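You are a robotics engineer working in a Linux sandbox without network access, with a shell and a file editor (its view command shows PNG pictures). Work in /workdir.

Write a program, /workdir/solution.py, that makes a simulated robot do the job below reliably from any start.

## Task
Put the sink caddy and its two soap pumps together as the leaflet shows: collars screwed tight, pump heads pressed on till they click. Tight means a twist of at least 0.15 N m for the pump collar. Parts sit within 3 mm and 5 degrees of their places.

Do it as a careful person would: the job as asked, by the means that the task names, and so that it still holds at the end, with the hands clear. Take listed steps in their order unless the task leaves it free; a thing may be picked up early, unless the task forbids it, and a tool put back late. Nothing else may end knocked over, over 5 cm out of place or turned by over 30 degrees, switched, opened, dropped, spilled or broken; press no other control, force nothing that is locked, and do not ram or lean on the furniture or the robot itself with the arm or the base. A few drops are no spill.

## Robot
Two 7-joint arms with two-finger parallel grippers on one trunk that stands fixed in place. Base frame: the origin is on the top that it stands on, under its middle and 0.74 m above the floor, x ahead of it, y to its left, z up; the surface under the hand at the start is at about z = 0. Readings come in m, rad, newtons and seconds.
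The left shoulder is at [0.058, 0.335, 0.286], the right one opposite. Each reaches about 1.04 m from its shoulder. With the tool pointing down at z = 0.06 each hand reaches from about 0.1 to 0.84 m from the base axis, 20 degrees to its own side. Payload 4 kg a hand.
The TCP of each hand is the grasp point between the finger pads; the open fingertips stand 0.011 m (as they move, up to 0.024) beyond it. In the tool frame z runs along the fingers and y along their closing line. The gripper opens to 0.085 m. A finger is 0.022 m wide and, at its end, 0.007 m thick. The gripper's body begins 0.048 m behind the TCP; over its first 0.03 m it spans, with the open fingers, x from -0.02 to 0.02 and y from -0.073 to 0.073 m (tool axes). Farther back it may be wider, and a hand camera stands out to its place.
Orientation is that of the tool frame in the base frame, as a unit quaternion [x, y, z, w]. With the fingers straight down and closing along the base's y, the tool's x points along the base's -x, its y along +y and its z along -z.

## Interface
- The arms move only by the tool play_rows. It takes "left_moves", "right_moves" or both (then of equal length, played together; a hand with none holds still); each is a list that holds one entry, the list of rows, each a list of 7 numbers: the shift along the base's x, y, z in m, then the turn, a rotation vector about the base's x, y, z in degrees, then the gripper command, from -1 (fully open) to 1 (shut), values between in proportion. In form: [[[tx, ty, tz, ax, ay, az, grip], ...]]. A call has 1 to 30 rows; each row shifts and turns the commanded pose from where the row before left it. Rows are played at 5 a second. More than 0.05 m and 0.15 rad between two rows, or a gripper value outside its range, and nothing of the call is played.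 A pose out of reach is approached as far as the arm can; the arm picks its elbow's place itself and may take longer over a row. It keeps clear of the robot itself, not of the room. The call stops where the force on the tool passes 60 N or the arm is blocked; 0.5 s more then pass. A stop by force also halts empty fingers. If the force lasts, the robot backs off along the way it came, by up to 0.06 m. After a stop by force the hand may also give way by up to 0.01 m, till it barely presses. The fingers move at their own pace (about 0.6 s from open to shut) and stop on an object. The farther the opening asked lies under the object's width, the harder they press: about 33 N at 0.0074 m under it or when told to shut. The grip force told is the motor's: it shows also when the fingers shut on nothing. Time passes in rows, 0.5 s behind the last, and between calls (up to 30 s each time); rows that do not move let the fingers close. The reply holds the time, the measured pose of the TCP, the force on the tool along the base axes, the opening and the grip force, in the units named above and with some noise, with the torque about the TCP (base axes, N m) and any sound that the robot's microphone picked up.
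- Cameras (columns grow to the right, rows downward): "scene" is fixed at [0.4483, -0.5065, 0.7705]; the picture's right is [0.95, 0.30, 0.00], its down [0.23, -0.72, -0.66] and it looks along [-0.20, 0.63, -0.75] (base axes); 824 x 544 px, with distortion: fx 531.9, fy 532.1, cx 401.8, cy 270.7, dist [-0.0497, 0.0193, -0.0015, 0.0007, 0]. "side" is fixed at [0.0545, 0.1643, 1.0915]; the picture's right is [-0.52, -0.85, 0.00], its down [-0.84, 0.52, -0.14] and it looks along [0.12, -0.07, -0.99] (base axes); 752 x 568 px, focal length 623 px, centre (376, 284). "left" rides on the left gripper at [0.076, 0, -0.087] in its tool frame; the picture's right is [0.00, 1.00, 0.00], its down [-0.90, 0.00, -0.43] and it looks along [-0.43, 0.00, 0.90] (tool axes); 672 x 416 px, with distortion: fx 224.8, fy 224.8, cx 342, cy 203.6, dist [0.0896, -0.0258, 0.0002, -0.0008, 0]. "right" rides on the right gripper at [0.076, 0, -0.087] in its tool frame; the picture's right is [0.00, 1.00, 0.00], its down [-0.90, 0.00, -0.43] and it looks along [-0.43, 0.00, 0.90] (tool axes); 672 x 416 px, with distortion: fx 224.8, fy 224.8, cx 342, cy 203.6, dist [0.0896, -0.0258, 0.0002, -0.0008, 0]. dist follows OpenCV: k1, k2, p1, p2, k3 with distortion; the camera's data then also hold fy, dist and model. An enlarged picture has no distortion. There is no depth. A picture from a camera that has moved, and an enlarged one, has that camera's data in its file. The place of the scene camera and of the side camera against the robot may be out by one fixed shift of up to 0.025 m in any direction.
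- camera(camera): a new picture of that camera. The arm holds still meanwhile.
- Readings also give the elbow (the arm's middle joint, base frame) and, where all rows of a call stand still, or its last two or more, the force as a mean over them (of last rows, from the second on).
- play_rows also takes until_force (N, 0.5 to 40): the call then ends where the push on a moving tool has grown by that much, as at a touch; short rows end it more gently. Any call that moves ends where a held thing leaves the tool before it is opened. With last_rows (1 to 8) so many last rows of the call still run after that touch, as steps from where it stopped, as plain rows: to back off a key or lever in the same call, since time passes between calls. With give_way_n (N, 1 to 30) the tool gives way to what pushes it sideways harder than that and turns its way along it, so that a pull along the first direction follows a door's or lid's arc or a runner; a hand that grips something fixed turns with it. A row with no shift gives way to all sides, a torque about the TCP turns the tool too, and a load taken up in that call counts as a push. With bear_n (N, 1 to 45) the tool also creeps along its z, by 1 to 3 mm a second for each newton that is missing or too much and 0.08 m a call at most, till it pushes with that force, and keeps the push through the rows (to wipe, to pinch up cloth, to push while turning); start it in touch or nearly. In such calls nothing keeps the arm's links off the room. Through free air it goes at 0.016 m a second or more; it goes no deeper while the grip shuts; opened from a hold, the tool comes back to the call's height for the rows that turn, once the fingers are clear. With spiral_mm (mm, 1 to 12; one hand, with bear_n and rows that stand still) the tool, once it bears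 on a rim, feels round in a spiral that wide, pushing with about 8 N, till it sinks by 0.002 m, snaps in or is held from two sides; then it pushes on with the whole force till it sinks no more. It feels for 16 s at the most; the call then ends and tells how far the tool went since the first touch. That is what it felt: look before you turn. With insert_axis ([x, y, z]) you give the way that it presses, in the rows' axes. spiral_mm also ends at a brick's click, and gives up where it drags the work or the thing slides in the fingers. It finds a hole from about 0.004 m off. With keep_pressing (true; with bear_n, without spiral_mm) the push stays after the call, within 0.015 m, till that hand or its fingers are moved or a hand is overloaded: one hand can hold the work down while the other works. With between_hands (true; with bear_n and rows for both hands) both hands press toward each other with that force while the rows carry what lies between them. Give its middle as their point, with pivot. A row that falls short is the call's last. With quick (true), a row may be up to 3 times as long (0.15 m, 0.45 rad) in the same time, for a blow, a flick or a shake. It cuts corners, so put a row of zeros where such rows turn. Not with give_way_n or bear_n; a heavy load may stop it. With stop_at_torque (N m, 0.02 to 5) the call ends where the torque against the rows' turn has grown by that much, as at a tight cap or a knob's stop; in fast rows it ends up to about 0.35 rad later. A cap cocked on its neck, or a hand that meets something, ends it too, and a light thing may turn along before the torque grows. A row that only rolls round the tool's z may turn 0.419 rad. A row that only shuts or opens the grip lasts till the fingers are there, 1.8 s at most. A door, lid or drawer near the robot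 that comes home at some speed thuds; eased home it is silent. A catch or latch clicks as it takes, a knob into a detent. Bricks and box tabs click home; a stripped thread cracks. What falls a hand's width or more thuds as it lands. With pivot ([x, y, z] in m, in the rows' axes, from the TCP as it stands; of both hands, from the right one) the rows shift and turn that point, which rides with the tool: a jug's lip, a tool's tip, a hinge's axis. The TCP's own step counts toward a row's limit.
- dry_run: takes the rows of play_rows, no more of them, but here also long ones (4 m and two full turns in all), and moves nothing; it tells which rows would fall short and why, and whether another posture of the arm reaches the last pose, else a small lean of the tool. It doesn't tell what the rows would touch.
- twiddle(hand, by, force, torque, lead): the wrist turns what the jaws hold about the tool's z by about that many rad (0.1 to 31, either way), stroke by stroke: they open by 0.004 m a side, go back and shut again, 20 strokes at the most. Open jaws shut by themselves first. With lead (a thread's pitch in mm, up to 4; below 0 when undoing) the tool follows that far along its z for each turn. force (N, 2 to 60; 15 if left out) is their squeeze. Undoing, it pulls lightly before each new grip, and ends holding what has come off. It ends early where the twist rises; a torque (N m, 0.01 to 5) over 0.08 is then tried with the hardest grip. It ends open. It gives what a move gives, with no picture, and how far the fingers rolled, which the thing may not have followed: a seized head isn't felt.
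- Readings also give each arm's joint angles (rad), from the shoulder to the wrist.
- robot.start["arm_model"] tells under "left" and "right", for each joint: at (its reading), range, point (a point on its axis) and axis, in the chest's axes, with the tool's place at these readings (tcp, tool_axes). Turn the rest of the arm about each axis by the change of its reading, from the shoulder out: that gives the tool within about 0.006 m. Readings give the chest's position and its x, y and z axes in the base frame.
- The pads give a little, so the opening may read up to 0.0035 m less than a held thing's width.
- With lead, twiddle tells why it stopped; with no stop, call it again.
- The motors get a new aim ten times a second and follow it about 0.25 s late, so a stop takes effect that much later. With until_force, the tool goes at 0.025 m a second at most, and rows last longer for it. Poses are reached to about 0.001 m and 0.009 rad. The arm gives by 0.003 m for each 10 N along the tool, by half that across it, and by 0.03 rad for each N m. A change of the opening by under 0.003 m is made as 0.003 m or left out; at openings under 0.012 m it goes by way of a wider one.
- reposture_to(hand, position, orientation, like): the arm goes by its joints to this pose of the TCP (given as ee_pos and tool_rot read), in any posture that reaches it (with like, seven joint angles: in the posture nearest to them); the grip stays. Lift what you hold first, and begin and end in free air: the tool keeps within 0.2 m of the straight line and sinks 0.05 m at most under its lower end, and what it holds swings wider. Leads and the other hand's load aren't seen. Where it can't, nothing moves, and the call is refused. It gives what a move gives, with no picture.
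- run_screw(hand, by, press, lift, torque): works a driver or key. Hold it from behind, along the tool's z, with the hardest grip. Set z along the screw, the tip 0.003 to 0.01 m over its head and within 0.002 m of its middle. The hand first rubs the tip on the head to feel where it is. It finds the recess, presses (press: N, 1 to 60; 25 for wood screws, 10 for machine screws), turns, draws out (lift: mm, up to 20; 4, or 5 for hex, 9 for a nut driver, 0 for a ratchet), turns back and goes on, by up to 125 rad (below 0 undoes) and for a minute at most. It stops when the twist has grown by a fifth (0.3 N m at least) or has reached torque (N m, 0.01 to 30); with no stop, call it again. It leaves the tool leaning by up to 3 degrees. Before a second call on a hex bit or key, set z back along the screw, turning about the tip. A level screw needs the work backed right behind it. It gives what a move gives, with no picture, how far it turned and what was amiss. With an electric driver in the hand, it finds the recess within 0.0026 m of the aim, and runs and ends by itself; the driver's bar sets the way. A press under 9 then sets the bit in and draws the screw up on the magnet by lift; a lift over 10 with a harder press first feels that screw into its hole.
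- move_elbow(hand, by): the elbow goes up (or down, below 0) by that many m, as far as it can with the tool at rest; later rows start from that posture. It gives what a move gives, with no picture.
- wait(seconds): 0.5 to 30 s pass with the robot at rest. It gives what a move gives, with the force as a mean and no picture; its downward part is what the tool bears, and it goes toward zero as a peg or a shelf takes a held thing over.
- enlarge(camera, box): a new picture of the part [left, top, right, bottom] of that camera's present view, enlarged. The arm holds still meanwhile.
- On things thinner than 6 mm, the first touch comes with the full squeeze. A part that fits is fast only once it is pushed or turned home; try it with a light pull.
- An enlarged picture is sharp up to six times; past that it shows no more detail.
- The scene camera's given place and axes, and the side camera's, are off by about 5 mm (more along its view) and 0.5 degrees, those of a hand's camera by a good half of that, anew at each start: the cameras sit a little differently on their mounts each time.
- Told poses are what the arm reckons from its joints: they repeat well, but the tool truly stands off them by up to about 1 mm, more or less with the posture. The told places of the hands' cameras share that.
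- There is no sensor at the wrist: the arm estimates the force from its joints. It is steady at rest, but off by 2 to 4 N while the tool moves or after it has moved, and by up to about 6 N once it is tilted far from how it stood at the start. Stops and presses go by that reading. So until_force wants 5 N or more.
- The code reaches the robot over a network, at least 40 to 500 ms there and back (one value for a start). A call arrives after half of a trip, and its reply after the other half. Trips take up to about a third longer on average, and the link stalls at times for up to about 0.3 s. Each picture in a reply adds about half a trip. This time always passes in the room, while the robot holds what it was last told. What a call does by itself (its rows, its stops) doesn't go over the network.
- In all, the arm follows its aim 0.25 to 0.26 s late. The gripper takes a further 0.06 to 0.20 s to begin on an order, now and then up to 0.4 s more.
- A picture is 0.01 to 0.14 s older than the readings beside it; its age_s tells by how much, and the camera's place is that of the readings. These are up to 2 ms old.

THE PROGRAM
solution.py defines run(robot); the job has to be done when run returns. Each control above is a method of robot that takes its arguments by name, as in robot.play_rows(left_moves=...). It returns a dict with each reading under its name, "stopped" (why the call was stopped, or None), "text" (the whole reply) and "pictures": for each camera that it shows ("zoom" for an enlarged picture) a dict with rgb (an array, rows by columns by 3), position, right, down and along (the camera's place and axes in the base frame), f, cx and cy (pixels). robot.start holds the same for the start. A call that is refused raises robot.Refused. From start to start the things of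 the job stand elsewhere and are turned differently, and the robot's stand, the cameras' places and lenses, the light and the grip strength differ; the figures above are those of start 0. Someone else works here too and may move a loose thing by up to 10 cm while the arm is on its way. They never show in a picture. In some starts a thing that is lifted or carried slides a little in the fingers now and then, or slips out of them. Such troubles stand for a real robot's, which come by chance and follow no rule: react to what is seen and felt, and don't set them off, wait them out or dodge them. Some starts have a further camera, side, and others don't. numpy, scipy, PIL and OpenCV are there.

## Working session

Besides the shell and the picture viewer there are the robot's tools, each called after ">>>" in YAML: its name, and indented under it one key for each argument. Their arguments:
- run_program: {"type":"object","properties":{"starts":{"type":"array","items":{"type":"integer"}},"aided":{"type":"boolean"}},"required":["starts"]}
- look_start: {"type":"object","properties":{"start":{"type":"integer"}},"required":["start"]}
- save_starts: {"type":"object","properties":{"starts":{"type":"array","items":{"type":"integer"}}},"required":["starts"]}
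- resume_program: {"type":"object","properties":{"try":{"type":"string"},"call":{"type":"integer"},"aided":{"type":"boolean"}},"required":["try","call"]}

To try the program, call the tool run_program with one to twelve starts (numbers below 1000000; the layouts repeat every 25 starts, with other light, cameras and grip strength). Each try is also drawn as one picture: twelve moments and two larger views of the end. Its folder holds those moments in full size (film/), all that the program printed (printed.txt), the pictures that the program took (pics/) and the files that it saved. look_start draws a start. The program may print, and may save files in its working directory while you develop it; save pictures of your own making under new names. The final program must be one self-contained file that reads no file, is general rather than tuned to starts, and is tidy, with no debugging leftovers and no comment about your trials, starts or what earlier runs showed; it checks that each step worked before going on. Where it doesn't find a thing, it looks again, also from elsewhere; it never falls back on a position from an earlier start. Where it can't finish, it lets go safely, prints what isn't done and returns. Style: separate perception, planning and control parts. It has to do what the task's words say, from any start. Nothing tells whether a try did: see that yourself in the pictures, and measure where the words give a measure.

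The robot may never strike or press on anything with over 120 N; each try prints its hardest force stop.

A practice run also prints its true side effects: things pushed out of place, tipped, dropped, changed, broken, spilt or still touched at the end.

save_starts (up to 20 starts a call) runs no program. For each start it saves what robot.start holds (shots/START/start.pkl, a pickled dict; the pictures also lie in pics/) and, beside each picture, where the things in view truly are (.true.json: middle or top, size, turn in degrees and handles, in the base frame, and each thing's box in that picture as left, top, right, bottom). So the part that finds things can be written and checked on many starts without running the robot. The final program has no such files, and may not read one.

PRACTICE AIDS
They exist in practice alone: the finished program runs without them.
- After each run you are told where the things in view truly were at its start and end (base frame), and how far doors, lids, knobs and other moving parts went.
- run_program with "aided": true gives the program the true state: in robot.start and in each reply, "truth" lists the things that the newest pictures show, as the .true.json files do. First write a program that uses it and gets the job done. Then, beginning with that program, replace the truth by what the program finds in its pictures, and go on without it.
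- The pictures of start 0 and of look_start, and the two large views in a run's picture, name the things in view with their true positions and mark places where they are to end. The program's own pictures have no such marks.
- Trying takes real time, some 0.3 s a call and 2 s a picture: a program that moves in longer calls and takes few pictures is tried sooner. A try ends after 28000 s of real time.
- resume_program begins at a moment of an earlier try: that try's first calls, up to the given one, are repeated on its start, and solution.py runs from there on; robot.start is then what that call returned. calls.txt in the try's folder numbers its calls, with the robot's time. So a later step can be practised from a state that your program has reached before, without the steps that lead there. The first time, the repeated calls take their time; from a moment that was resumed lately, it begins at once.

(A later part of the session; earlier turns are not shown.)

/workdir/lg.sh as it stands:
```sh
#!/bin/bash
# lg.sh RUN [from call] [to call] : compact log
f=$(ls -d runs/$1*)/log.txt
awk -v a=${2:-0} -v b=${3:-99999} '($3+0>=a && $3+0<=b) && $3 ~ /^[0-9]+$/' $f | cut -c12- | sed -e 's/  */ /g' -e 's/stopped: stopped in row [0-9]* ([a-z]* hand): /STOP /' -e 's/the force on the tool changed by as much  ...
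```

```bash
cd /workdir; cat src/30_world.py src/62_leaflet.py
```

```text
# ======================================================================================
# What is known of the room
# ======================================================================================

class Part:
    """One thing, on the table or in its `carrier`. While it is not `known`, `pose` is where it last was."""

    def __init__(self, shape, pose=None, carrier=None):
        self.shape, self.carrier = shape, carrier
        self.pose, self.known, self.leaning = pose or Pose(), pose is not None, False

    @property
    def middle(self):
        return self.pose.apply(self.shape.middle)

    @property
    def top(self):
        return self.pose.apply(UP * self.shape.height)

    @property
    def corners(self):
        return self.pose.apply(self.shape.corners)

    @property
    def carriers(self):
        """What it sits in, what that sits in, and so on down to the table."""
        return [self.carrier, *self.carrier.carriers] if self.carrier else []

    @property
    def exposed(self):
        """Its corners that stand out of its carriers."""
        corners = self.corners
        for carrier in self.carriers:
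            corners = corners[carrier.distance(corners) > -0.001]
        return corners

    def distance(self, points):
        return self.shape.distance((points - self.pose.p) @ self.pose.R)


class World:
    """The parts, the robot's fixed body and a map of whatever else stands around."""

    def __init__(self, shoulders, room, parts=()):
        self.shoulders, self.room, self.parts = shoulders, room, list(parts)

    def of_shape(self, shape):
        return [part for part in self.parts if part.shape is shape]

    @property
    def placed(self):
        return [part for part in self.parts if part.known]

    def family(self, part):
        """A part and all that it carries."""
        return [part, *(rider for rider in self.parts if part in rider.carriers)]

    def move(self, part, pose):
        """Notes that a part, with all that it carries, is at this pose."""
        change = pose @ part.pose.inverse()
        for member in self.family(part):
            member.pose, member.known = pose if member is part else change @ member.pose, True

    def settle(self, part, pose, carrier=None, leaning=False):
        """Notes that a part has come to rest: on the table, in a carrier, or `leaning` on something."""
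        part.carrier, part.leaning = carrier, leaning
        self.move(part, pose)

    def lose(self, part):
        for member in self.family(part):
            member.known = False

    def detach(self, part):
        """Notes that a part has left its carrier for an unknown place."""
        part.carrier = None
        self.lose(part)

    def with_riders(self, part):
        """The shape of a part together with all that it carries."""
        members = [(member.shape, part.pose.inverse() @ member.pose) for member in self.family(part)]
        return Group(members, repeats=1) if len(members) > 1 else part.shape

    def robot_distance(self, points):
        distances = [TRUNK.distance(points), rod_distance(points, *MAST[:2]) - MAST[2]]
        for shoulder in self.shoulders:
            distances.append(rod_distance(points, shoulder * [1, 1, 0], shoulder) - LINK_RADIUS)
            distances.append(np.linalg.norm(points - shoulder, axis=-1) - 0.075)
        return np.minimum.reduce(distances)

    def part_distance(self, points, ignore=(), within=0.1):
        """Distance to the nearest part; exact where it is under `within`."""
        nearest = np.full(points.shape[:-1], within)
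        low = np.flatnonzero(points[..., 2] < 0.2 + within)
        flat, near_table = nearest.reshape(-1), points.reshape(-1, 3)[low]
        for part in self.placed:
            if part in ignore:
                continue
            offset = near_table - part.middle
            close = np.einsum("ij,ij->i", offset, offset) < (part.shape.extent + within) ** 2
            flat[low[close]] = np.minimum(flat[low[close]], part.distance(near_table[close]))
        return nearest

    def distance(self, points, ignore=()):
        """Distance to the nearest obstacle other than the table, less a margin for what is known roughly."""
        return np.minimum.reduce([self.part_distance(points, ignore), self.robot_distance(points) - 0.006,
                                  self.room.distance(points) - 0.004])


# ======================================================================================
# Planning: the leaflet and where to build it
# ======================================================================================

def kit():
    """All that belongs to the job, the larger things first; where any of it is, is not known yet."""
    stand = Part(STAND)
    riders = [Part(shape, carrier=stand) for shape, _ in STAND_SEATS]
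    for rider, (_, seat) in zip(riders, STAND_SEATS):
        rider.pose = seat
    loose = (AMBER_BOTTLE, GREEN_BOTTLE, BRUSH, CUP, HEAD, HEAD, COLLAR, COLLAR, SPRING, SPRING)
    return [Part(CADDY), stand, *riders, *map(Part, loose)]


class Step:
    """A part that goes `depth` down into or over the top of its `guide`, an earlier step's part, `along` the
    guide's length. Once let go, or screwed down, it `sinks` some more."""

    def __init__(self, shape, guide=None, depth=0.0, along=0.0, sinks=0.0):
        self.shape, self.guide, self.depth, self.along, self.sinks = shape, guide, depth, along, sinks
        self.part, self.done = None, False

    @property
    def below(self):
        """The steps that this one stands on, from the caddy up."""
        return [*self.guide.below, self.guide] if self.guide else []

    @property
    def name(self):
        bottle = [step.shape.name for step in self.below if step.along]
        return " for the ".join([self.shape.name, *bottle])

    @property
    def seat(self):
        """The pose at which the part is let go. The spouts point to the caddy's front."""
        guide, yaw = self.guide.part, self.below[0].part.pose.yaw
        if self.shape is HEAD:
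            yaw += wrap(self.below[1].part.pose.yaw - yaw, math.pi / 2) / 2 - math.pi / 2
        return upright(guide.pose.apply([self.along, 0, guide.shape.height]) - UP * self.depth, yaw)

    @property
    def berth(self):
        return Berth(self.shape, self.seat, self.depth + 0.008)

    @property
    def carrier(self):
        return self.below[1].part if self.shape is COLLAR else self.guide.part

    @property
    def home(self):
        """The pose at which the part ends."""
        return self.seat.raised(-self.sinks)

    def holds(self, part):
        """Whether a part sits in the seat, though it may still have to be screwed or pressed down."""
        offset = part.middle - self.home.apply(self.shape.middle)
        proud = 0.016 if self.shape in (COLLAR, HEAD) else 0.004
        return math.hypot(*offset[:2]) < 0.006 and offset[2] < proud and part.pose.lean < 0.3

    @property
    def is_home(self):
        askew = self.shape is HEAD and abs(wrap(self.part.pose.yaw - self.home.yaw)) > math.radians(2.5)
        return self.part.middle[2] - self.home.apply(self.shape.middle)[2] < 0.004 and not askew


def leaflet(caddy):
    """The steps in the leaflet's order: amber on the left, green on the right, seen from the front."""
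    base = Step(CADDY)
    base.part = caddy
    bottles = [Step(AMBER_BOTTLE, base, 0.028, along=-POCKET), Step(GREEN_BOTTLE, base, 0.028, along=POCKET)]
    barrels = [Step(BARREL, bottle, 0.094) for bottle in bottles]
    springs = [Step(SPRING, barrel, 0.011, sinks=0.032) for barrel in barrels]
    plungers = [Step(PLUNGER, barrel, 0.017) for barrel in barrels]
    collars = [Step(COLLAR, plunger, 0.053, sinks=0.01) for plunger in plungers]
    heads = [Step(HEAD, plunger, 0.014) for plunger in plungers]
    cup = Step(CUP, base, 0.014, sinks=0.014)
    return [*bottles, *barrels, *springs, *plungers, *collars, *heads, cup, Step(BRUSH, cup, 0.046)]


class Site:
    """Judges places for the caddy by how well the arms could do every step there."""

    GOOD = 3.0

    def __init__(self, planner):
        self.planner, self.arms, self.world = planner, planner.arms, planner.world
        self.caddy, = self.world.of_shape(CADDY)

    def rehearsal(self, pose, bystanders):
        """Each step for a caddy at this pose, with a planner for a world in which the steps before it are done."""
        caddy = Part(CADDY, pose)
        planner = self.planner.imagining([caddy, *bystanders])
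        for step in leaflet(caddy):
            yield step, planner
            step.part = Part(step.shape, step.home)
            planner.world.parts.append(step.part)

    @staticmethod
    def screwing_cost(planner, arm, pose):
        """The cost of turning a collar that may stand a little nearer or farther than at this pose."""
        outward = unit((pose.p - arm.kinematics.shoulder) * [1, 1, 0])
        collars = [Part(COLLAR, pose.shifted(0.01 * (side * outward - UP))) for side in (-1, 1)]
        return max(planner.stroke(arm, collar)[0].cost for collar in collars)

    def cost(self, pose):
        """The cost of the most awkward step, with a share of that of all steps."""
        costs = [0.0]
        for step, planner in self.rehearsal(pose, self.world.of_shape(STAND)):
            if step.along:
                neck = pose @ Pose((step.along, 0, 0.109))
                costs.append(min(self.screwing_cost(planner, arm, neck) for arm in self.arms))
            if max(costs) == np.inf:
                break
            costs.append(np.inf)
            for pitch in PITCHES[:5]:
                holds = [grasp(step.shape, step.shape.holds[0], pitch, side).inverse()
                         for side in (0, math.pi)[:1 + (step.shape is HEAD)]]
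                if costs[-1] > 0.8 + 1.2 * abs(pitch):
                    puts = [dock for arm in self.arms for hold in holds
                            for dock in planner.puts(arm, hold, step.shape.width, step.berth)]
                    costs[-1] = min([costs[-1], *(dock.cost for dock in puts)])
        return max(costs) + 0.2 * np.mean(costs)

    def clearances(self):
        """Moves (part, pick, berth) for loose parts that no hand could take any more once it is their turn."""
        bystanders = [part for part in self.world.parts if part is not self.caddy]
        for step, planner in self.rehearsal(self.caddy.pose, bystanders):
            for part in self.world.of_shape(step.shape):
                if not part.carrier and self.caddy.distance(part.middle) < 0.3 and not planner.picks(part):
                    pick, stop = planner.detour(part, step.berth, self.planner.picks(part))
                    if pick:
                        yield part, pick, stop

    def as_it_stands(self):
        """The cost of building where the caddy is, and its pose with the better of its long sides as the front."""
        poses = [self.caddy.pose, self.caddy.pose.spun(math.pi)]
        return min(((self.cost(pose), pose) for pose in poses), key=lambda choice: choice[0])

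    def open_places(self):
        """Free poses for the caddy, the more promising first: roomy, well within reach and the table, and near."""
        room = self.world.room
        below = self.world.distance(room.ground + UP * 0.015, (self.caddy,)) * grown(room.hull, -3)
        above = np.minimum(room.distance(room.ground + UP * 0.21), self.world.robot_distance(room.ground + UP * 0.25))
        reach = np.min([np.abs(np.linalg.norm((room.ground - shoulder)[..., :2], axis=-1) - 0.42)
                        for shoulder in self.world.shoulders], 0)
        inland = ndimage.distance_transform_edt(room.table, room.CELL)
        ease = ramp(above, 0.06, 0.16) * ramp(reach, 0.22, 0.12) * ramp(inland, -0.1, 0.16)
        spots = room.ground[::2, ::2][below[::2, ::2] > 0.05]
        places = []
        for yaw in np.arange(12) * math.pi / 12:
            clearance = room.at(below, spots[:, None] + upright(0 * UP, yaw).apply(CADDY.corners)).min(1)
            merit = (room.at(ease, spots + POCKET * heading(yaw)) * room.at(ease, spots - POCKET * heading(yaw))
                     + 12 * np.minimum(clearance, 0.045) - 0.4 * np.linalg.norm(spots - self.caddy.pose.p, axis=1))
            places.append(np.c_[spots, np.full(len(spots), yaw), merit][clearance > 0.015])
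        places = np.concatenate(places)
        while len(places):
            best = places[places[:, 4].argmax()]
            yield upright(best[:3], best[3])
            askew = np.abs(wrap(places[:, 3] - best[3], math.pi))
            places = places[np.linalg.norm(places[:, :3] - best[:3], axis=1) + 0.1 * askew > 0.05]

    def elsewhere(self, limit):
        """A pick and a free berth for the caddy that costs less than the limit, or (None, None)."""
        picks = self.planner.picks(self.caddy)
        best = (None, None)
        for pose in itertools.islice(self.open_places(), 20 * bool(picks)):
            berth = Berth(CADDY, pose)
            pick, _ = self.planner.best_pick(self.caddy, berth, picks)
            cost = min(self.cost(pose.spun(a)) for a in (0, math.pi)) if pick else np.inf
            if cost < limit:
                best, limit = (pick, berth), cost
            if limit < self.GOOD:
                break
        return best
```

```bash
cd /workdir; sed -n 1,260p src/60_planning.py
```

```text
# ======================================================================================
# Planning: grasps, clearance and paths
# ======================================================================================

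TRAVEL_HEIGHT = 0.135
TRAVEL_GAP = 0.02
FINGER_PLAY = 0.014
RELEASE_PLAY = 0.007
PUSHING_OPENING = 0.002
SCREWING_OPENING = 0.05
PITCHES = np.radians([0, 15, -15, 30, -30, 45, -45, 60, -60, 75, -75, 90, -90, 105, -105, 120, -120, 135, -135,
                      150, -150, 180])


class Trouble(Exception):
    """Something did not go as planned."""


def pad_centre(width):
    """The point of the tool frame about which the pads hold a part of this width."""
    return UP * (fingertip(width) - 0.008)


def grasp(shape, hold, pitch, side):
    """The tool's pose, in a part's frame, whose fingers reach down to the height `hold`."""
    axes, height = tool_axes(side, pitch), hold + 0.008 * abs(math.cos(pitch)) + 0.011 * abs(math.sin(pitch))
    return Pose(UP * height - axes @ pad_centre(shape.width), axes)


def pinch(point, beyond, width, axes):
    """The tool's pose, and the width, for fingers that close on a point of a part and reach `beyond` it."""
    return Pose(point + axes[:, 2] * (beyond - fingertip(width)), axes), width


def over_table(tool, width, height):
    """The tool's pose, raised if need be till the fingertips are so high over the table."""
    tips = hand_balls(width)[:FINGERTIP_BALLS]
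    return tool.raised(max(0.0, height - (tool.apply(tips[:, :3])[:, 2] - tips[:, 3]).min()))


def overlap(shape, in_hand, width):
    """The length of a held part's axis that is between the pads."""
    x, _, z = in_hand.apply(np.outer(np.arange(0, shape.height, 0.001), UP)).T
    return 0.001 * np.sum((np.abs(x) < 0.011) & (np.abs(z - fingertip(width) + 0.015) < 0.015))


def endwise_grasps(shape):
    """Pinches of a lying part by its top and its foot, for where there is no room on both sides of it."""
    for along, sign in itertools.product(map(heading, circle(24)), (1, -1)):
        yield pinch(shape.middle, 0.006, shape.height, np.c_[np.cross(sign * UP, along), sign * UP, along])


def fallen_head_grasps():
    """A fallen head cannot be stood up in its usual grasp: it is rolled from its top onto a flank by its skirt,
    and from there onto its foot while it is pinched between its spout's tip and its back."""
    def by_skirt(side, pitch):
        return pinch(UP * (0.001 + 0.007 * math.cos(pitch) ** 2), 0.004, 0.022, tool_axes(side, pitch))

    for down in map(bearing_of, HEAD_FLANKS):
        between_ends = 0.0135 * heading(down - math.copysign(math.pi / 2, down)) + 0.0027 * heading(down) + 0.019 * UP
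        for side, sign in ((down, -1), (down + math.pi, 1)):
            for pitch in np.radians(np.arange(90, 150, 15)):
                yield by_skirt(side, sign * pitch)
            for pitch in np.radians(np.arange(15, 120, 15)):
                yield pinch(between_ends, 0.008, 0.053, tool_axes(side, sign * pitch))
    for side, pitch in itertools.product(circle(12), np.radians([180, 155, -155])):
        yield by_skirt(side, pitch)


@functools.cache
def grasps_of(shape):
    """Rows of (tool pose, width, cost, family); grasps of one family cannot be told apart once the part is held."""
    sides = np.radians([0, 15, -15, 30, -30, 180, 165, -165, 150, -150]) if shape is HEAD else shape.turns()
    rows = [(grasp(shape, hold, pitch, side), shape.width, 0.3 * rank + (shape is HEAD) * 2 * abs(math.sin(side)),
             (hold, pitch, side * (shape is HEAD)))
            for rank, hold in enumerate(shape.holds) for pitch in PITCHES for side in sides
            if shape is not HEAD or abs(pitch) < 1.6]
    rows += [(*pinch(UP * height, min(width / 2, 0.012), width, tool_axes(side, pitch)), 2.0, (height, pitch))
             for height, width in shape.waists for pitch in np.radians([90, -90, 70, -70, 110, -110]) for side in sides]
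    others = [*(endwise_grasps(shape) if shape in (PLUNGER, COLLAR, HEAD, CUP) else ()),
              *(fallen_head_grasps() if shape is HEAD else ())]
    return rows + [(tool, width, 2.0, family) for family, (tool, width) in enumerate(others)]


class Berth:
    """Where a part is to be left: its pose there, and how far it slides straight down into it if it is a seat."""

    def __init__(self, shape, pose, depth=None):
        self.shape, self.pose, self.depth, self.is_seat = shape, pose, depth or 0.01, depth is not None


class Dock:
    """Where one hand takes or leaves a part: its pose there, and how it sits in the hand and across what width.

    The way out leads straight up by `depth` and then along `out`, until the part has come up by `rise`.
    """

    def __init__(self, arm, shape, pose, in_hand, width, depth, cost=0.0, family=None):
        self.arm, self.shape, self.pose, self.in_hand, self.width = arm, shape, pose, in_hand, width
        self.depth, self.cost, self.family, self.out = depth, cost, family, UP
        self.tool = pose @ in_hand.inverse()
        self.rise = max(TRAVEL_HEIGHT - pose.p[2] - (shape.corners @ pose.R[2]).min(), depth + 0.05)

    def above(self, height):
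        return self.tool.shifted(UP * min(height, self.depth) + self.out * max(height - self.depth, 0))

    @property
    def hover(self):
        return self.above(self.rise)

    def follow(self, part):
        """Keeps the open hand's aim on a part that is found a little off."""
        change, centre = part.pose @ self.pose.inverse(), pad_centre(self.width)
        axes = (change.R if part.leaning else turn(UP, change.yaw)) @ self.tool.R
        self.pose, self.tool = part.pose, Pose(change.apply(self.tool.apply(centre)) - axes @ centre, axes)

    def reseat(self, pose, in_hand):
        """Aims the held part anew at a pose, or at the turn of it that looks the same and is nearest."""
        twist = (pose.inverse() @ self.tool @ in_hand).yaw
        left_over = wrap(twist, 2 * math.pi / self.shape.repeats) if self.shape.repeats else 0.0
        self.pose, self.in_hand = pose.spun(twist - left_over), in_hand
        self.tool = self.pose @ in_hand.inverse()


def cheapest_first(docks):
    return sorted(docks, key=lambda dock: dock.cost)


class Planner:
    """Finds grasps, places and paths that keep clear of everything known."""

    def __init__(self, world, arms):
        self.world, self.arms = world, arms
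        self.random = np.random.default_rng(0)
        self.refused = []
        self.visited = {arm.side: [] for arm in arms}
        self.working = None
        self.aside = {}

    def imagining(self, parts):
        """A planner for the same room with other parts in it."""
        planner = Planner(World(self.world.shoulders, self.world.room, parts), self.arms)
        planner.aside = self.aside
        return planner

    # ---- clearance ----

    @staticmethod
    def body(arm, q, opening, load=None, tool=None):
        """Centres, radii and least gaps of the balls that cover hand, load and links at these joint angles."""
        p, R, joints, _ = arm.kinematics.forward(q)
        if tool:
            p, R = tool.p[None], tool.R[None]
        balls = hand_balls(opening)
        if load is not None:
            balls = np.r_[balls, np.c_[load, np.zeros(len(load)), np.full(len(load), 0.001)]]
        links = [joints[:, 1] + s * (joints[:, 3] - joints[:, 1]) for s in (0.45, 0.6, 0.75, 0.9)]
        links += [joints[:, 3] + s * (joints[:, 5] - joints[:, 3]) for s in np.linspace(0, 1, 7)]
        centres = np.concatenate([p[:, None] + balls[:, :3] @ R.transpose(0, 2, 1), np.stack(links, 1)], 1)
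        return (centres, np.r_[balls[:, 3], np.full(len(links), LINK_RADIUS + 0.008)],
                np.r_[balls[:, 4], np.full(len(links), 0.012)])

    def other(self, arm):
        return self.arms[1 - self.arms.index(arm)]

    def gaps(self, arm, q, opening, load=None, ignore=(), other_arm=False):
        """Each ball's room to spare toward the obstacles, and its height over the table.

        The other arm counts where it is now if `other_arm` is set, and else where it stands aside."""
        centres, radii, least = self.body(arm, q, opening, load)
        distance, other = self.world.distance(centres, ignore), self.other(arm)
        joints = other.joints if other_arm else self.aside.get(other.side)
        if joints is not None:
            balls, sizes, _ = self.body(other, joints[None], other.opening)
            big = sizes > 0.011
            apart = spatial.distance.cdist(centres.reshape(-1, 3), balls[0, big]) - sizes[big] - 0.02
            distance = np.minimum(distance, apart.min(1).reshape(distance.shape))
        return distance - radii - least, centres[..., 2] - radii - least

    def strain(self, arm, poses, opening, load=None, ignore=(), other_arm=False):
        """How awkward each pose is for this arm; infinite where it cannot be taken."""
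        p, R = np.array([pose.p for pose in poses]), np.array([pose.R for pose in poses])
        cost = np.full(len(poses), np.inf)
        q, room = arm.kinematics.inverse(p, R)
        reached = np.flatnonzero(room > 0.04)
        for rows in np.array_split(reached, 1 + len(reached) // 400) if len(reached) else ():
            gap, height = self.gaps(arm, q[rows], opening, load, ignore, other_arm)
            near = np.exp(-np.maximum(gap, 0) / 0.006)
            tips, rest = near[:, :FINGERTIP_BALLS], near[:, FINGERTIP_BALLS:]
            crowding = 0.03 * near.sum(1) + 0.4 * tips.max(1) + 2 * rest.max(1)
            posture = 2 * np.exp(-room[rows] / 0.15) + 0.6 * np.exp(-(q[rows, 1] / 0.15) ** 2)
            cost[rows] = np.where((gap.min(1) > 0) & (height.min(1) > -0.002), crowding + posture, np.inf)
        for side, pose in self.refused:
            if side == arm.side:
                cost += (np.linalg.norm(p - pose.p, axis=1) < 0.05) * (1 + 3 * (np.sum(R * pose.R, (1, 2)) > 2.8))
        return cost

    def refuse(self, arm, pose):
        """Makes a pose that did not work out, and those like it, a poorer choice."""
        self.refused.append((arm.side, pose))

    # ---- taking and leaving parts ----

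    def rate(self, docks, play, ignore):
        """Those of one arm's docks of one width that it can reach and draw out of, cheapest first."""
        if not docks:
            return []
        arm, opening = docks[0].arm, min(docks[0].width + play, WIDEST_OPENING)

        def passing(docks, share, weight):
            poses = [dock.above(dock.rise * share) for dock in docks]
            for dock, cost in zip(docks, self.strain(arm, poses, opening, ignore=ignore) if docks else ()):
                dock.cost += weight * cost
            return [dock for dock in docks if np.isfinite(dock.cost)]

        docks = passing(docks, 0, 1)
        for dock in list(docks):
            tilt = math.acos(min(1, -dock.tool.R[2, 2]))
            dock.cost += tilt * (1.2 if dock.tool.R[2, 0] > 0 else 1.6)
            if 0.2 < tilt < 1.25:
                docks.append(copy.copy(dock))
                docks[-1].out, docks[-1].cost = dock.tool.R[:, 2] / dock.tool.R[2, 2], dock.cost + 1
        for share in (1, 0.7, 0.45, 0.25, 0.1):
            docks = passing(docks, share, 0.2)
        return cheapest_first(dock for dock in docks if dock.out is UP or self.carries_clear(dock, ignore))

    def carries_clear(self, dock, ignore):
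        corners = dock.in_hand.apply(dock.shape.corners)
        swept = [dock.above(height).apply(corners) for height in np.linspace(dock.depth + 0.01, dock.rise, 8)]
        return self.world.distance(np.array(swept), ignore).min() > 0.003

    def picks(self, part):
        """The docks at which either arm can take a part, cheapest first."""
        return cheapest_first(dock for arm in self.arms for dock in self.picks_by(arm, part))

    def picks_by(self, arm, part):
        shape, depth = part.shape, 0.01
        while part.carrier and part.carrier.distance(part.corners + UP * depth).min() < 0.004:
            depth += 0.005
        docks = {}
        for tool, width, cost, family in grasps_of(shape):
            tool = part.pose @ tool
            if abs(tool.R[2, 1]) < (0.7 if part.leaning else 0.14) and tool.R[2, 2] < 0.05:
                in_hand = over_table(tool, width, 0.0015).inverse() @ part.pose
                cost += 0.3 * (arm is not self.working) + 0.05 * np.abs(tool.R - arm.pose.R).sum()
                if overlap(shape, in_hand, width) > 0.0045:
                    docks.setdefault(width, []).append(Dock(arm, shape, part.pose, in_hand, width, depth, cost, family))
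        return [dock for alike in docks.values() for dock in self.rate(alike, FINGER_PLAY, (part,))]

    def puts(self, arm, in_hand, width, berth, ignore=()):
        """The docks at which this arm can leave a part that it holds like this, cheapest first."""
        docks = [Dock(arm, berth.shape, berth.pose.spun(angle), in_hand, width, berth.depth)
                 for angle in berth.shape.turns() if width == berth.shape.width or not berth.is_seat]
        docks = [dock for dock in docks if abs(dock.tool.R[2, 1]) < 0.2 and dock.tool.R[2, 2] < 0.05]
        for dock in docks:
            dock.cost = 0.05 * np.abs(dock.tool.R - arm.pose.R).sum()
        return self.rate(docks, RELEASE_PLAY, ignore)
```

```bash
cd /workdir; sed -n 260,486p src/60_planning.py; grep -n "class Belief" -A48 src/45_matching.py
```

```text
    def best_pick(self, part, berth, picks=None):
        """The cheapest pick after which the same hand can leave the part in the berth, and the cost of both."""
        best, least, tried = None, np.inf, set()
        for pick in picks or self.picks(part):
            if pick.cost < least and (pick.arm, pick.family) not in tried:
                tried.add((pick.arm, pick.family))
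                puts = self.puts(pick.arm, pick.in_hand, pick.width, berth, (part,))
                if puts and pick.cost + puts[0].cost < least:
                    best, least = pick, pick.cost + puts[0].cost
        return best, least

    def free_spots(self, near, radius, ignore=()):
        """Points of the bare table with this much room around them; open ones near a point come first."""
        room = self.world.room
        spots = room.ground[::3, ::3][(grown(room.hull, -8) & grown(room.bare, 4))[::3, ::3]]
        gap = np.minimum(self.world.distance(spots + UP * 0.015, ignore), self.world.distance(spots + UP * 0.1, ignore))
        cost = np.where(gap > radius, np.linalg.norm((spots - near)[:, :2], axis=1) - 4 * gap, np.inf)
        while cost.min() < np.inf:
            spot = spots[cost.argmin()]
            cost[np.linalg.norm(spots - spot, axis=1) < 0.07] = np.inf
            yield spot

    def resting_places(self, part, near):
        """Berths on the bare table: upright ones for a part that can stand, and lying ones for one that can lie."""
        shape = part.shape
        rests = [rest for rest in shape.rests if rest.R[2, 2] > -0.9 or part.pose.R[2, 2] < -0.9]
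        for spot in itertools.islice(self.free_spots(near, min(shape.extent + 0.02, 0.07), (part,)), 14):
            for rest in rests:
                for yaw in circle(1 if abs(rest.R[2, 2]) > 0.99 and shape.repeats in (0, 4) else 6):
                    pose = upright(spot, yaw) @ rest
                    if self.world.distance(pose.apply(shape.corners), (part,)).min() > 0.012:
                        yield Berth(shape, pose)

    def prospect(self, part, berth, picks):
        """The cost of bringing a part to its berth. Where that takes more stops, it is guessed from how nearly
        a hand can take the part by its top."""
        guess = 32 + min((pick.cost + 20 * pick.in_hand.R[2, 2] for pick in picks), default=40)
        return min(self.best_pick(part, berth, picks)[1], guess)

    def detour(self, part, berth, picks):
        """One of the picks, and a place on the table from where the part can be taken anew and brought to its berth."""
        options, wanted = [], max(self.prospect(part, berth, picks) - 3, 10)
        for stop in self.resting_places(part, (part.pose.p + berth.pose.p) / 2) if picks else ():
            pick, cost = self.best_pick(part, stop, picks)
            if pick:
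                self.world.lose(part)
                there = Part(part.shape, stop.pose)
                options.append((cost + self.prospect(there, berth, self.picks(there)), pick, stop))
                self.world.move(part, part.pose)
                if sum(option[0] < wanted for option in options) >= 3 or len(options) > 100:
                    break
        return min(options, key=lambda option: option[0])[1:] if options else (None, None)

    def clearing(self, part, anyway=False):
        """A loose neighbour that keeps the hands from a part, with a pick for it and a berth farther off; or None.

        With `anyway` it may be any neighbour, even though the hands would still have too little room."""
        def is_spared_by(*neighbours):
            return bool(self.imagining(other for other in self.world.parts if other not in neighbours).picks(part))

        gaps = {other: part.distance(other.corners).min() for other in self.world.placed
                if other is not part and not other.carrier and other.shape not in (CADDY, STAND)}
        near = [other for other in gaps if gaps[other] < 0.1]
        for neighbour in sorted(near, key=lambda n: gaps[n] - is_spared_by(n)) if anyway or is_spared_by(*near) else ():
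            picks = self.picks(neighbour)
            for stop in self.resting_places(neighbour, neighbour.pose.p) if picks else ():
                if part.distance(stop.pose.p) > 0.14 and stop.pose.R[2, 2] > neighbour.pose.R[2, 2] - 0.5:
                    pick, _ = self.best_pick(neighbour, stop, picks)
                    if pick:
                        return neighbour, pick, stop
        return None

    def pushing_docks(self, arm, part, way):
        """The docks at which an arm's shut fingers stand right behind a part and can push it along this way."""
        frame, behind = upright(part.middle, bearing_of(way)), []
        for aside in (0.0, 0.007, -0.007, 0.018, -0.018):
            line = np.arange(-0.1, 0, 0.002)[:, None] * [1, 0, 0] + [0, aside, 0]
            rear = line[part.distance(frame.apply(line)) < 0.004][:1] - UP * part.middle[2]
            behind += [point - [gap, 0, 0] for point in rear for gap in (0.008, 0.014)]
        leans = [np.eye(3), *(turn(heading(a), lean) for a in circle(8) for lean in (0.15, 0.3, 0.55, 0.8))]
        docks = []
        for lean, side in itertools.product(leans, circle(12)):
            tool = over_table(pinch(0 * UP, 0, 0, lean @ tool_axes(side))[0], PUSHING_OPENING, 0.0025)
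            docks += [Dock(arm, part.shape, part.pose, (frame @ tool.shifted(point)).inverse() @ part.pose,
                           PUSHING_OPENING, 0.01, 100 * abs(point[1])) for point in behind]
        docks = self.rate(docks, 0.0, ())
        path = [*np.outer(np.linspace(0, 1, 2 + int(np.linalg.norm(way) / 0.02))[1:], way)]
        for shift, height in [*zip(path, itertools.repeat(0)), (way, 0.04), (way, 0.12)]:
            poses = [dock.above(height).shifted(shift) for dock in docks]
            costs = self.strain(arm, poses, PUSHING_OPENING, ignore=(part,)) if docks else ()
            docks = [dock for dock, cost in zip(docks, costs) if np.isfinite(cost)]
        return docks

    def shove(self, part):
        """A dock and a way for pushing a part that no hand can take to where one can; or None."""
        inland, options = grown(self.world.room.hull, -8), []
        gap = min(self.world.distance(part.corners, (part,)).min(), 0.003) - 0.005
        self.world.lose(part)
        for bearing in bearing_of(part.pose.R[:, 2]) + circle(16):
            for length in (0.04, 0.07, 0.11, 0.16, 0.22):
                way = length * heading(bearing)
                swept = part.corners + np.linspace(0, 1, 20)[:, None, None] * way
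                if not self.world.room.at(inland, part.middle + way) or self.world.distance(swept).min() < gap:
                    break
                picks = self.picks(Part(part.shape, part.pose.shifted(way)))
                if picks:
                    options.append((picks[0].cost + 20 * length, way))
                    break
        self.world.move(part, part.pose)
        for _, way in sorted(options, key=lambda option: option[0]):
            docks = cheapest_first(dock for arm in self.arms for dock in self.pushing_docks(arm, part, way))
            if docks:
                return docks[0], way
        return None

    def stroke(self, arm, collar):
        """The dock at which this arm begins its longest free clockwise turn of a collar, and that turn's angle."""
        bearing = bearing_of(collar.pose.p - arm.kinematics.shoulder)
        step = math.radians(10)
        tools = [upright(collar.pose.p) @ grasp(COLLAR, 0.004, 0.0, bearing - k * step) for k in range(-15, 16)]
        cost = sum(self.strain(arm, [tool.raised(height) for tool in tools], SCREWING_OPENING, ignore=(collar,))
                   for height in (0, 0.04, 0.08))
        runs = [(count * step - 0.5 * cost[first:first + count + 1].mean(), first, count)
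                for first in range(len(tools)) for count in range(3, 18) if first + count < len(tools)]
        merit, first, count = max(runs)
        in_hand = tools[first].inverse() @ collar.pose
        return Dock(arm, COLLAR, collar.pose, in_hand, COLLAR.width, 0.025, 3 - merit), count * step

    # ---- paths ----

    def glide(self, a, b):
        """Joint angles at short steps from a to b."""
        return np.linspace(a, b, 3 + int(np.abs(b - a) @ [50, 50, 25, 35, 15, 15, 8]))

    def way_points(self, arm, goal):
        """Poses worth passing through on the way to a goal: near both ends, drawn in, and anywhere between."""
        post = arm.kinematics.shoulder * [1, 1, 0]
        poses, bearings = [], []
        for end in (arm.pose, goal):
            bearings.append(bearing_of(end.p - post))
            poses += [end.raised(height) for height in (0.04, 0.08, 0.14, 0.22)]
            poses += [end.shifted(-end.R[:, 2] * back) for back in (0.05, 0.12)]
            poses += [Pose(post + heading(bearings[-1]) * reach + UP * 0.3, axes)
                      for reach in (0.19, 0.23) for axes in (end.R, tool_axes(end.yaw))]
            for shift, spin in self.random.normal(size=(30, 2, 3)) * [[0.07, 0.07, 0.04], [0.15, 0.15, 0.6]]:
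                poses.append(Pose(end.p + shift + UP * 0.04, Rotation.from_rotvec(spin).as_matrix() @ end.R))
        for _ in range(200):
            bearing = self.random.uniform(min(bearings) - 0.5, max(bearings) + 0.5)
            p = post + heading(bearing) * (0.15 + 0.44 * self.random.random() ** 1.5)
            axes = tool_axes(bearing + self.random.uniform(-2.6, 2.6))
            poses.append(Pose(p + UP * self.random.uniform(0.2, 0.48), axes))
        return poses + self.visited[arm.side][-30:]

    @staticmethod
    def shortest_way(nodes, linked):
        """Indices that lead from the first node to the second over near neighbours that are `linked`, or None."""
        lengths = spatial.distance.cdist(*[nodes * [0.4, 0.5, 0.2, 0.35, 0.2, 0.2, 0.1]] * 2) + 0.01
        near = lengths.argsort(1).argsort(1) < np.r_[50, 50, np.full(len(nodes) - 2, 14)][:, None]
        lengths *= near | near.T
        for _ in range(600):
            _, before = csgraph.dijkstra(lengths, indices=0, return_predecessors=True)
            way = [1]
            while way[0] > 0:
                way.insert(0, before[way[0]])
            if way[0] < 0:
                return None
            broken = [(i, j) for i, j in zip(way, way[1:]) if not linked(i, j)]
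            if not broken:
                return way
            for i, j in broken:
                lengths[i, j] = lengths[j, i] = 0
        return None

    def route(self, arm, goal):
        """Joint angles of the corners of a free path to the goal, or None."""
        last, room = arm.kinematics.solve(goal)
        nodes = np.array([arm.joints, last])

        def margins(q):
            gap, height = self.gaps(arm, q, arm.opening, arm.load, other_arm=True)
            return gap.min(1), height.min(1)

        end_gaps, end_heights = margins(nodes)
        if room <= 0 or end_gaps[1] < -0.003:
            return None

        def free(q):
            gap, height = margins(q)
            away = spatial.distance.cdist(arm.kinematics.forward(q)[0], [arm.pose.p, goal.p])
            return ((gap > np.minimum((end_gaps - 0.003 + 0.08 * away).min(1), TRAVEL_GAP))
                    & (height > np.minimum((end_heights + 0.3 * away).min(1), TRAVEL_HEIGHT) - 0.012))

        @functools.cache
        def linked(i, j):
            return free(self.glide(nodes[i], nodes[j])).all()

        way = [0, 1]
        if not linked(0, 1):
            poses = self.way_points(arm, goal)
            q, room = arm.kinematics.inverse(np.array([w.p for w in poses]), np.array([w.R for w in poses]))
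            q = q[(room > 0.06) & (np.abs(q[:, 1]) > 0.06)]
            nodes = np.r_[nodes, q[free(q)]]
            way = self.shortest_way(nodes, linked)
            if way is None:
                return None
        corners = [0]
        while corners[-1] != 1:
            corners.append(next(j for j in reversed(way) if linked(corners[-1], j)))
        self.visited[arm.side] += [Pose(*pose) for pose in zip(*arm.kinematics.forward(nodes[corners[:-1]])[:2])]
        return list(nodes[corners])

    def parking(self, arm):
        """Poses, best first, where an idle arm stands aside on its own side."""
        shoulder = arm.kinematics.shoulder
        outward = math.copysign(1, shoulder[1])
        options = [(bearing, reach, side) for bearing in np.radians([75, 90, 60, 110, 130, 45, 150, 25, 0])
                   for reach in (0.46, 0.4, 0.33, 0.2) for side in (0, -1.5, 1.5)]
        poses = [Pose(shoulder * [1, 1, 0] + heading(outward * b) * r + UP * 0.36, tool_axes(outward * b + s))
                 for b, r, s in options]
        cost = self.strain(arm, poses, WIDEST_OPENING, arm.load)
        cost += [abs(bearing - 1.3) - 4 * reach + 0.1 * abs(side) for bearing, reach, side in options]
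        cost += 6 * self.world.room.off_table(np.array([pose.p for pose in poses]))
        best = [poses[i] for i in np.argsort(cost)[:6] if np.isfinite(cost[i])]
        if best:
            self.aside[arm.side] = arm.kinematics.solve(best[0])[0]
        return best
175:class Belief:
176-    """Where a part is expected, and how far it may be off: `shift` along and `spin` about the axes of `frame`."""
177-
178-    def __init__(self, pose, frame, shift, spin):
179-        self.pose, self.frame, self.spread = pose, frame, np.r_[shift, np.radians(spin)] + 1e-6
180-
181-    @classmethod
182-    def resting(cls, shape, pose, slack, lean=0.2, height=0.001):
183-        """For a part that stands or lies, and whose outline may be off by `slack`."""
184-        axis = pose.R[:, 2]
185-        frame = upright(pose.apply(shape.middle), bearing_of(axis))
186-        swing = math.degrees(1.5 * slack / np.linalg.norm((shape.corners - shape.middle) @ pose.R[:2].T, axis=1).max())
187-        if abs(axis[2]) > 0.9:
188-            return cls(pose, frame, [slack, slack, height], [lean, lean, swing * bool(shape.repeats)])
189-        return cls(pose, frame, [slack, slack, height], [4 * (shape is HEAD), 1.5, swing])
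190-
191-    @classmethod
192-    def loose(cls, shape, pose, slack):
193-        """For a part that leans on something, and may be off by `slack` in any way."""
194-        spin = math.degrees(2 * slack / shape.extent)
195-        return cls(pose, pose @ Pose(shape.middle), [slack] * 3, [spin, spin, spin * bool(shape.repeats)])
196-
197-    def moved(self, change):
198-        """The pose after a change (shift, rotation vector) within the frame."""
199-        motion = Pose(change[:3], Rotation.from_rotvec(change[3:]).as_matrix())
200-        return self.frame @ motion @ self.frame.inverse() @ self.pose
201-
202-    def spread_of_poses(self, shift_step, spin_step):
203-        """Changes at even steps over all that is likely, with the poses (R, p) that they give."""
204-        steps = np.repeat([shift_step, spin_step], 3)
205-        counts = np.floor(2.5 * self.spread / steps + 0.3)
206-        changes = np.stack(np.meshgrid(*(np.arange(-n, n + 1) for n in counts)), -1).reshape(-1, 6) * steps
207-        changes = changes[np.sum((changes / self.spread) ** 2, 1) < 9]
208-        turns, local = Rotation.from_rotvec(changes[:, 3:]).as_matrix(), self.frame.inverse() @ self.pose
209-        return changes, self.frame.R @ turns @ local.R, self.frame.apply(turns @ local.p + changes[:, :3])
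210-
211-
212-class Match:
213-    """A shape fitted to the edges in some pictures. `support` is the share of its crisp lines that show,
214-    with an allowance for a lying spring, whose outline is broken up by its turns."""
215-
216-    def __init__(self, shape, belief, pictures, others=(), window=0.002, change=np.zeros(6), outline=Outline):
217-        self.shape, self.change, self.support, self.swell = shape, np.array(change, float), 0.0, 0.0
218-        self.pose, self.supports = belief.moved(self.change), {}
219-        for stage, share in enumerate((1, 0.7, 0.5, 0.35, 0.25, 0.2)):
220-            if stage % 3 == 0:
221-                self.views = [(picture, outline(shape, self.pose, picture, others)) for picture in pictures]
222-                self.views = [(picture, lines) for picture, lines in self.views if len(lines.points) > 8]
223-            if not self.views:
```

```bash
cd /workdir; cat lq.sh; ls runs | tail -10; W=170 ./lq.sh 027_start100 | grep -n -i "plunger" | head -40
```

```text
#!/bin/bash
# quiet log: no weak bear_out lines, no routes
W=${W:-140} ./lg.sh "$@" | awk '!/route |HEARD|SHUT/ { if ($0 ~ /bear_out/) { match($0, /\[.[0-9.]+/); s = substr($0, RSTART + 2, RLENGTH - 2); if (s + 0 <= 0.5 || $1 == last) next; last = $1 } print }'
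026_start85
026_start86
027_start100
027_start101
027_start102
027_start103
027_start104
027_start105
027_start106
027_start107
103: 257 347 STEP plunger for the amber bottle rss 344 MB
104: 258 351 dock get plunger left [ 0.1065 -0.1289 0.0135] tilt -0 cost 0.7
105: 265 367 m104 measure plunger sup ['0.86'] change 0.9 0.1 -0.1 0.0 -0.0 0.0 err -1.2 1.0 -0.6 yaw 0.0 tilt 0.1/0
106: 268 370 m105 measure plunger sup ['0.40', '0.89'] change 0.2 -0.6 -0.1 -0.0 0.0 0.0 err -0.6 1.1 -0.7 yaw 0.0 tilt 0.1/0
107: 273 378 grip plunger 0.0080
108: 275 381 DROP plunger [ 0.1065 -0.1318 0.1351]
109: 278 384 TRUTH pump plunger [ 0.11 -0.124 0.041] 14
110: 279 385 PRINT Setback: the plunger slipped out of the left hand.
114: 293 400 m108 bear_out plunger sup ['0.66'] change 2.7 0.5 -0.2 1.3 0.4 -0.0 err -3.1 -2.1 0.4 yaw 0.0 tilt 1.4/14
116: 293 400 STEP plunger for the amber bottle rss 348 MB
117: 294 404 dock get plunger left [ 0.1062 -0.1262 0.0134] tilt 1 cost 0.4
118: 297 408 m109 measure plunger sup ['0.27'] change 1.0 1.6 0.1 0.4 1.9 -0.0 err -2.3 -0.5 0.5 yaw 0.0 tilt 3.3/14
119: 297 408 PRINT Setback: the plunger is not where it was.
123: 301 411 STEP plunger for the amber bottle rss 356 MB
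124: 302 416 dock get plunger left [ 0.1063 -0.1251 0.0138] tilt -1 cost 0.9
125: 306 427 m111 measure plunger sup ['0.43'] change 0.2 0.1 0.0 -2.8 2.0 0.0 err -2.9 -1.0 0.8 yaw 0.0 tilt 4.4/14
126: 309 430 m112 measure plunger sup ['0.55', '0.31'] change 1.9 0.3 -0.9 0.8 6.7 -0.0 err -1.7 0.5 -0.1 yaw 0.0 tilt 11.1/14
127: 309 430 m113 measure plunger sup ['0.32'] change 1.2 0.4 -0.0 -0.3 2.6 0.0 err -2.2 0.0 0.8 yaw 0.0 tilt 6.9/14
128: 309 430 PRINT Setback: the plunger is not where it was.
140: 350 479 m126 bear_out plunger sup ['0.54'] change -1.1 -9.7 0.2 -0.0 -0.1 -16.3 err 400.1 565.8 -34.5 yaw 0.0 tilt 92.8/14
142: 350 479 STEP plunger for the amber bottle rss 356 MB
143: 351 483 dock get plunger left [ 0.1423 -0.1459 0.014 ] tilt -0 cost 1.9
144: 357 498 m133 measure plunger sup ['0.81'] change -0.1 0.2 -0.1 0.2 0.3 0.0 err -1.9 1.2 -0.2 yaw 0.0 tilt 0.4/0
145: 360 501 m134 measure plunger sup ['0.82', '0.87'] change -0.3 0.1 -1.1 -0.1 -0.1 0.0 err -2.1 1.4 -1.3 yaw 0.0 tilt 0.3/0
146: 365 508 grip plunger 0.0080
147: 367 511 dock put plunger left [0.3723 0.0918 0.1064] tilt -0 cost 0.2
150: 376 520 m137 measure_held plunger sup ['0.82'] change -0.1 -0.1 0.2 0.0 -0.3 0.0 err -2.1 0.7 -2.1 yaw 0.0 tilt 0.3/0
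151: 376 520 m138 measure_held plunger sup ['0.82'] change -0.0 -0.1 0.2 -0.0 -0.4 0.0 err -2.1 0.7 -2.1 yaw 0.0 tilt 0.4/0
154: 385 532 m139 measure plunger sup ['0.71'] change 0.7 -0.5 0.7 -0.6 -0.4 -0.0 err -1.4 -0.0 -1.3 yaw 0.0 tilt 0.8/0
155: 386 533 confirm plunger for the amber bottle [ 1.0091 -0.8112 0.2536] yaw 140.0
156: 386 533 STEP plunger for the green bottle rss 356 MB
157: 386 533 PRINT Setback: no hand can get at the plunger for the green bottle.
158: 386 533 FAILED plunger for the green bottle
166: 409 570 m143 measure plunger sup ['0.75'] change 0.2 0.4 -0.2 0.1 -1.1 -0.0 err -0.6 0.1 -1.3 yaw 0.0 tilt 0.4/0
168: 413 573 m145 measure plunger sup ['0.74', '0.65'] change 0.3 -0.1 0.8 -0.2 -0.3 -0.0 err -0.4 -0.1 -0.4 yaw 0.0 tilt 0.2/0
194: 497 778 m154 measure plunger sup ['0.52'] change -1.1 2.7 0.0 -0.3 -0.1 -0.0 err -1.4 -1.0 -0.4 yaw 0.0 tilt 0.3/0
```

```bash
cd /workdir; sed -n 209,282p src/45_matching.py; cat dev/tr.py; cat dev/ed.py
```

```text
        return changes, self.frame.R @ turns @ local.R, self.frame.apply(turns @ local.p + changes[:, :3])


class Match:
    """A shape fitted to the edges in some pictures. `support` is the share of its crisp lines that show,
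    with an allowance for a lying spring, whose outline is broken up by its turns."""

    def __init__(self, shape, belief, pictures, others=(), window=0.002, change=np.zeros(6), outline=Outline):
        self.shape, self.change, self.support, self.swell = shape, np.array(change, float), 0.0, 0.0
        self.pose, self.supports = belief.moved(self.change), {}
        for stage, share in enumerate((1, 0.7, 0.5, 0.35, 0.25, 0.2)):
            if stage % 3 == 0:
                self.views = [(picture, outline(shape, self.pose, picture, others)) for picture in pictures]
                self.views = [(picture, lines) for picture, lines in self.views if len(lines.points) > 8]
            if not self.views:
                return
            self.improve(belief, window * share)
        at_best = 0.7 if shape is SPRING and abs(self.pose.R[2, 2]) < 0.9 else 1.0
        shown = {picture: self.agreement(picture, lines) / at_best for picture, lines in self.views}
        self.supports = {picture: lines.sum() / (len(lines) + 3) for picture, lines in shown.items()}
        self.support = sum(lines.sum() for lines in shown.values()) / (sum(map(len, shown.values())) + 3)

    @property
    def lines(self):
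        return self.views[-1][1]

    def improve(self, belief, window):
        """One robust least-squares step; a seventh unknown lets all borders swell or shrink alike."""
        nudged = [belief.moved(self.change + 1e-5 * axis) for axis in np.eye(6)]
        slopes, misses, weights, scales = [], [], [], []
        for picture, lines in self.views:
            pixels, normals = lines.in_picture(self.pose, picture)
            density = picture.pixels_per_metre(self.pose.apply(lines.points.mean(0)))
            reach, swelling = max(2.0, window * density), -lines.inward * density
            miss, clarity = nearest_edges(picture, pixels + normals * swelling[:, None] * self.swell, normals, reach)
            moves = np.stack([picture.project(pose.apply(lines.points)) - pixels for pose in nudged], 1)
            slopes.append(np.c_[np.sum(moves * normals[:, None], -1) / 1e-5, swelling])
            misses.append(miss)
            weights.append(clarity * np.where(lines.crisp, 1, 0.3) * 25 / len(miss) / (0.3 + reach / 10) ** 2)
            scales.append(np.full(len(miss), reach / 3))
        slopes, misses, weights, scales = map(np.concatenate, (slopes, misses, weights, scales))
        prior, state, step = np.diag(np.r_[belief.spread, 0.0001] ** -2.0), np.r_[self.change, self.swell], np.zeros(7)
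        for _ in range(5):
            weighted = slopes.T * (weights / (1 + ((misses - slopes @ step) / scales) ** 2) ** 2)
            step = np.linalg.solve(weighted @ slopes + prior, weighted @ misses - prior @ state)
        self.change, self.swell = (state + step)[:6], np.clip((state + step)[6], -0.0003, 0.0003)
        self.pose = belief.moved(self.change)

    def agreement(self, picture, lines):
        """How well each crisp point of the outline lies on an edge."""
        pixels, normals = lines.in_picture(self.pose, picture)
        density = picture.pixels_per_metre(self.pose.apply(lines.points.mean(0)))
        tolerance, swelling = 0.8 + 0.0002 * density, -lines.inward * density * self.swell
        miss, clarity = nearest_edges(picture, pixels + normals * swelling[:, None], normals, 2 * tolerance)
        return (clarity * np.exp(-(miss / tolerance) ** 4))[lines.crisp] * lines.weights


def best_match(shape, belief, pictures, others=(), tolerance=0.001, outline=Outline, tries=4):
    """The best fit of the shape among the poses that the belief allows."""
    changes, R, p = belief.spread_of_poses(1.2 * tolerance, 1.5 * tolerance / shape.extent)
    scores = -0.01 * np.sum((changes / belief.spread) ** 2, 1)
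    for picture in pictures:
        lines = outline(shape, belief.pose, picture, others)
        scores += edge_scores(picture, lines, belief.pose, R, p, tolerance) / len(pictures)
    matches = []
    for _ in range(tries):
        best = scores.argmax()
        if matches and scores[best] < 0.75 * top:
            break
        top = top if matches else scores[best]
        matches.append(Match(shape, belief, pictures, others, 1.5 * tolerance, changes[best], outline))
        apart = np.linalg.norm((changes - changes[best]) * np.repeat([1, shape.extent], 3), axis=1)
        scores[apart < 3 * tolerance] = -1
    return max(matches, key=lambda match: match.support - 0.01 * np.sum((match.change / belief.spread) ** 2))
"""access to the traces of online runs"""
from rec import *
from mont import mont
G = source(); globals().update({k: v for k, v in G.items() if not k.startswith("__")})
np.set_printoptions(precision=2, suppress=True, linewidth=200)
SHAPES = {s.name: s for s in NAMES.values()}; SHAPES.update({"stand": STAND, "full stand": Group([(STAND, Pose()), *STAND_SEATS], repeats=1)})
def rundir(run): return glob.glob(f"/workdir/runs/{run}*")[0]
def pic(run, n):
    d = pickle.load(open(f"{rundir(run)}/rec/p{n:03d}.pkl", "rb")); p = Picture.__new__(Picture)
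    p.rgb = cv2.imdecode(d["rgb"], 1); p.size = np.array(p.rgb.shape[1::-1]); p.hidden = cv2.imdecode(d["hidden"], 0) > 0
    p.camera = Pose(*d["camera"]); p.focal, p.centre, p.distortion, p.truth, p.call, p.n = d["focal"], d["centre"], d["distortion"], d["truth"], d["call"], n
    return p
def mrec(run, n):
    d = pickle.load(open(f"{rundir(run)}/rec/m{n:03d}.pkl", "rb"))
    b = Belief(Pose(*d["belief"][0]), Pose(*d["belief"][1]), [0] * 3, [0] * 3); b.spread = d["belief"][2]
    d.update(belief=b, shape=SHAPES[d["shape"]], pics=[pic(run, k) for k in d["pictures"]], pose=Pose(*d["pose"]), others=[Part(SHAPES[n], Pose(*p)) for n, p in d["others"]])
    return d
def nearest_truth(p, shape, at):
    ts = [t for t in p.truth if NAMES.get(t["name"]) is shape]
    return min(ts, key=lambda t: np.linalg.norm(t["centre"] - at)) if ts else None
def bgr(p): return (255 * (p.rgb[..., ::-1] / 255.) ** 0.8).astype(np.uint8)
def drawn(p, shape, pose, others=(), outline=Outline, im=None, col=None):
    im = bgr(p) if im is None else im; lines = outline(shape, pose, p, others)
    for q, c in zip(lines.in_picture(pose, p)[0], lines.crisp):
        cv2.circle(im, tuple(np.rint(q * 16).astype(int)), 18, col or ((0, 255, 0) if c else (255, 0, 255)), -1, cv2.LINE_AA, 4)
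    return im
def show(run, ms, out="/workdir/tmp/m1.png", cols=3, scale=0.75):
    ims, labels = [], []
    for n in ms:
        d = mrec(run, n); p = d["pics"][-1]
        ims.append(drawn(p, d["shape"], d["pose"], d["others"], PadOutline if d["by"] == "calibrate" else Outline)); labels.append("m%d %s %.2f" % (n, d["shape"].name, d["support"]))
    mont(ims, cols, out, scale, labels)
if __name__ == "__main__":
    if sys.argv[2] == "p": mont([bgr(pic(sys.argv[1], int(k))) for k in sys.argv[3:]], 3 if len(sys.argv) > 7 else 2, "/workdir/tmp/m1.png", 0.75 if len(sys.argv) > 7 else 1, sys.argv[3:])
    else: show(sys.argv[1], list(map(int, sys.argv[2:])), cols=3 if len(sys.argv) > 6 else 2, scale=0.75 if len(sys.argv) > 6 else 1)
def unpack(d):
    p = Picture.__new__(Picture); p.rgb = cv2.imdecode(d["rgb"], 1); p.size = np.array(p.rgb.shape[1::-1]); p.hidden = cv2.imdecode(d["hidden"], 0) > 0
    p.camera = Pose(*d["camera"]); p.focal, p.centre, p.distortion, p.name = d["focal"], d["centre"], d["distortion"], d["cam"]; return p
TABLES = {0: (0, .73, -.55), 1: (0, .685, -1.01), 2: (0, .735, -1.05), 3: (-44, .545, -.45), 4: (0, .733, -.45), 5: (-44, .538, -.34), 6: (0, .683, -1.1), 7: (0, .69, -.89), 8: (0, .735, -.84), 9: (0, .68, -.79), 10: (0, .738, -1.16), 11: (0, .683, -.39)}
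import glob
def sub(f, a, b, n=1):
    f = f if f.startswith("/") else glob.glob("/workdir/src/%s*.py" % f)[0] if f.isdigit() else "/workdir/" + f
    s = open(f).read(); assert s.count(a) >= 1, (f, a); assert n == 0 or s.count(a) == n, (f, s.count(a), a); open(f, "w").write(s.replace(a, b))
```

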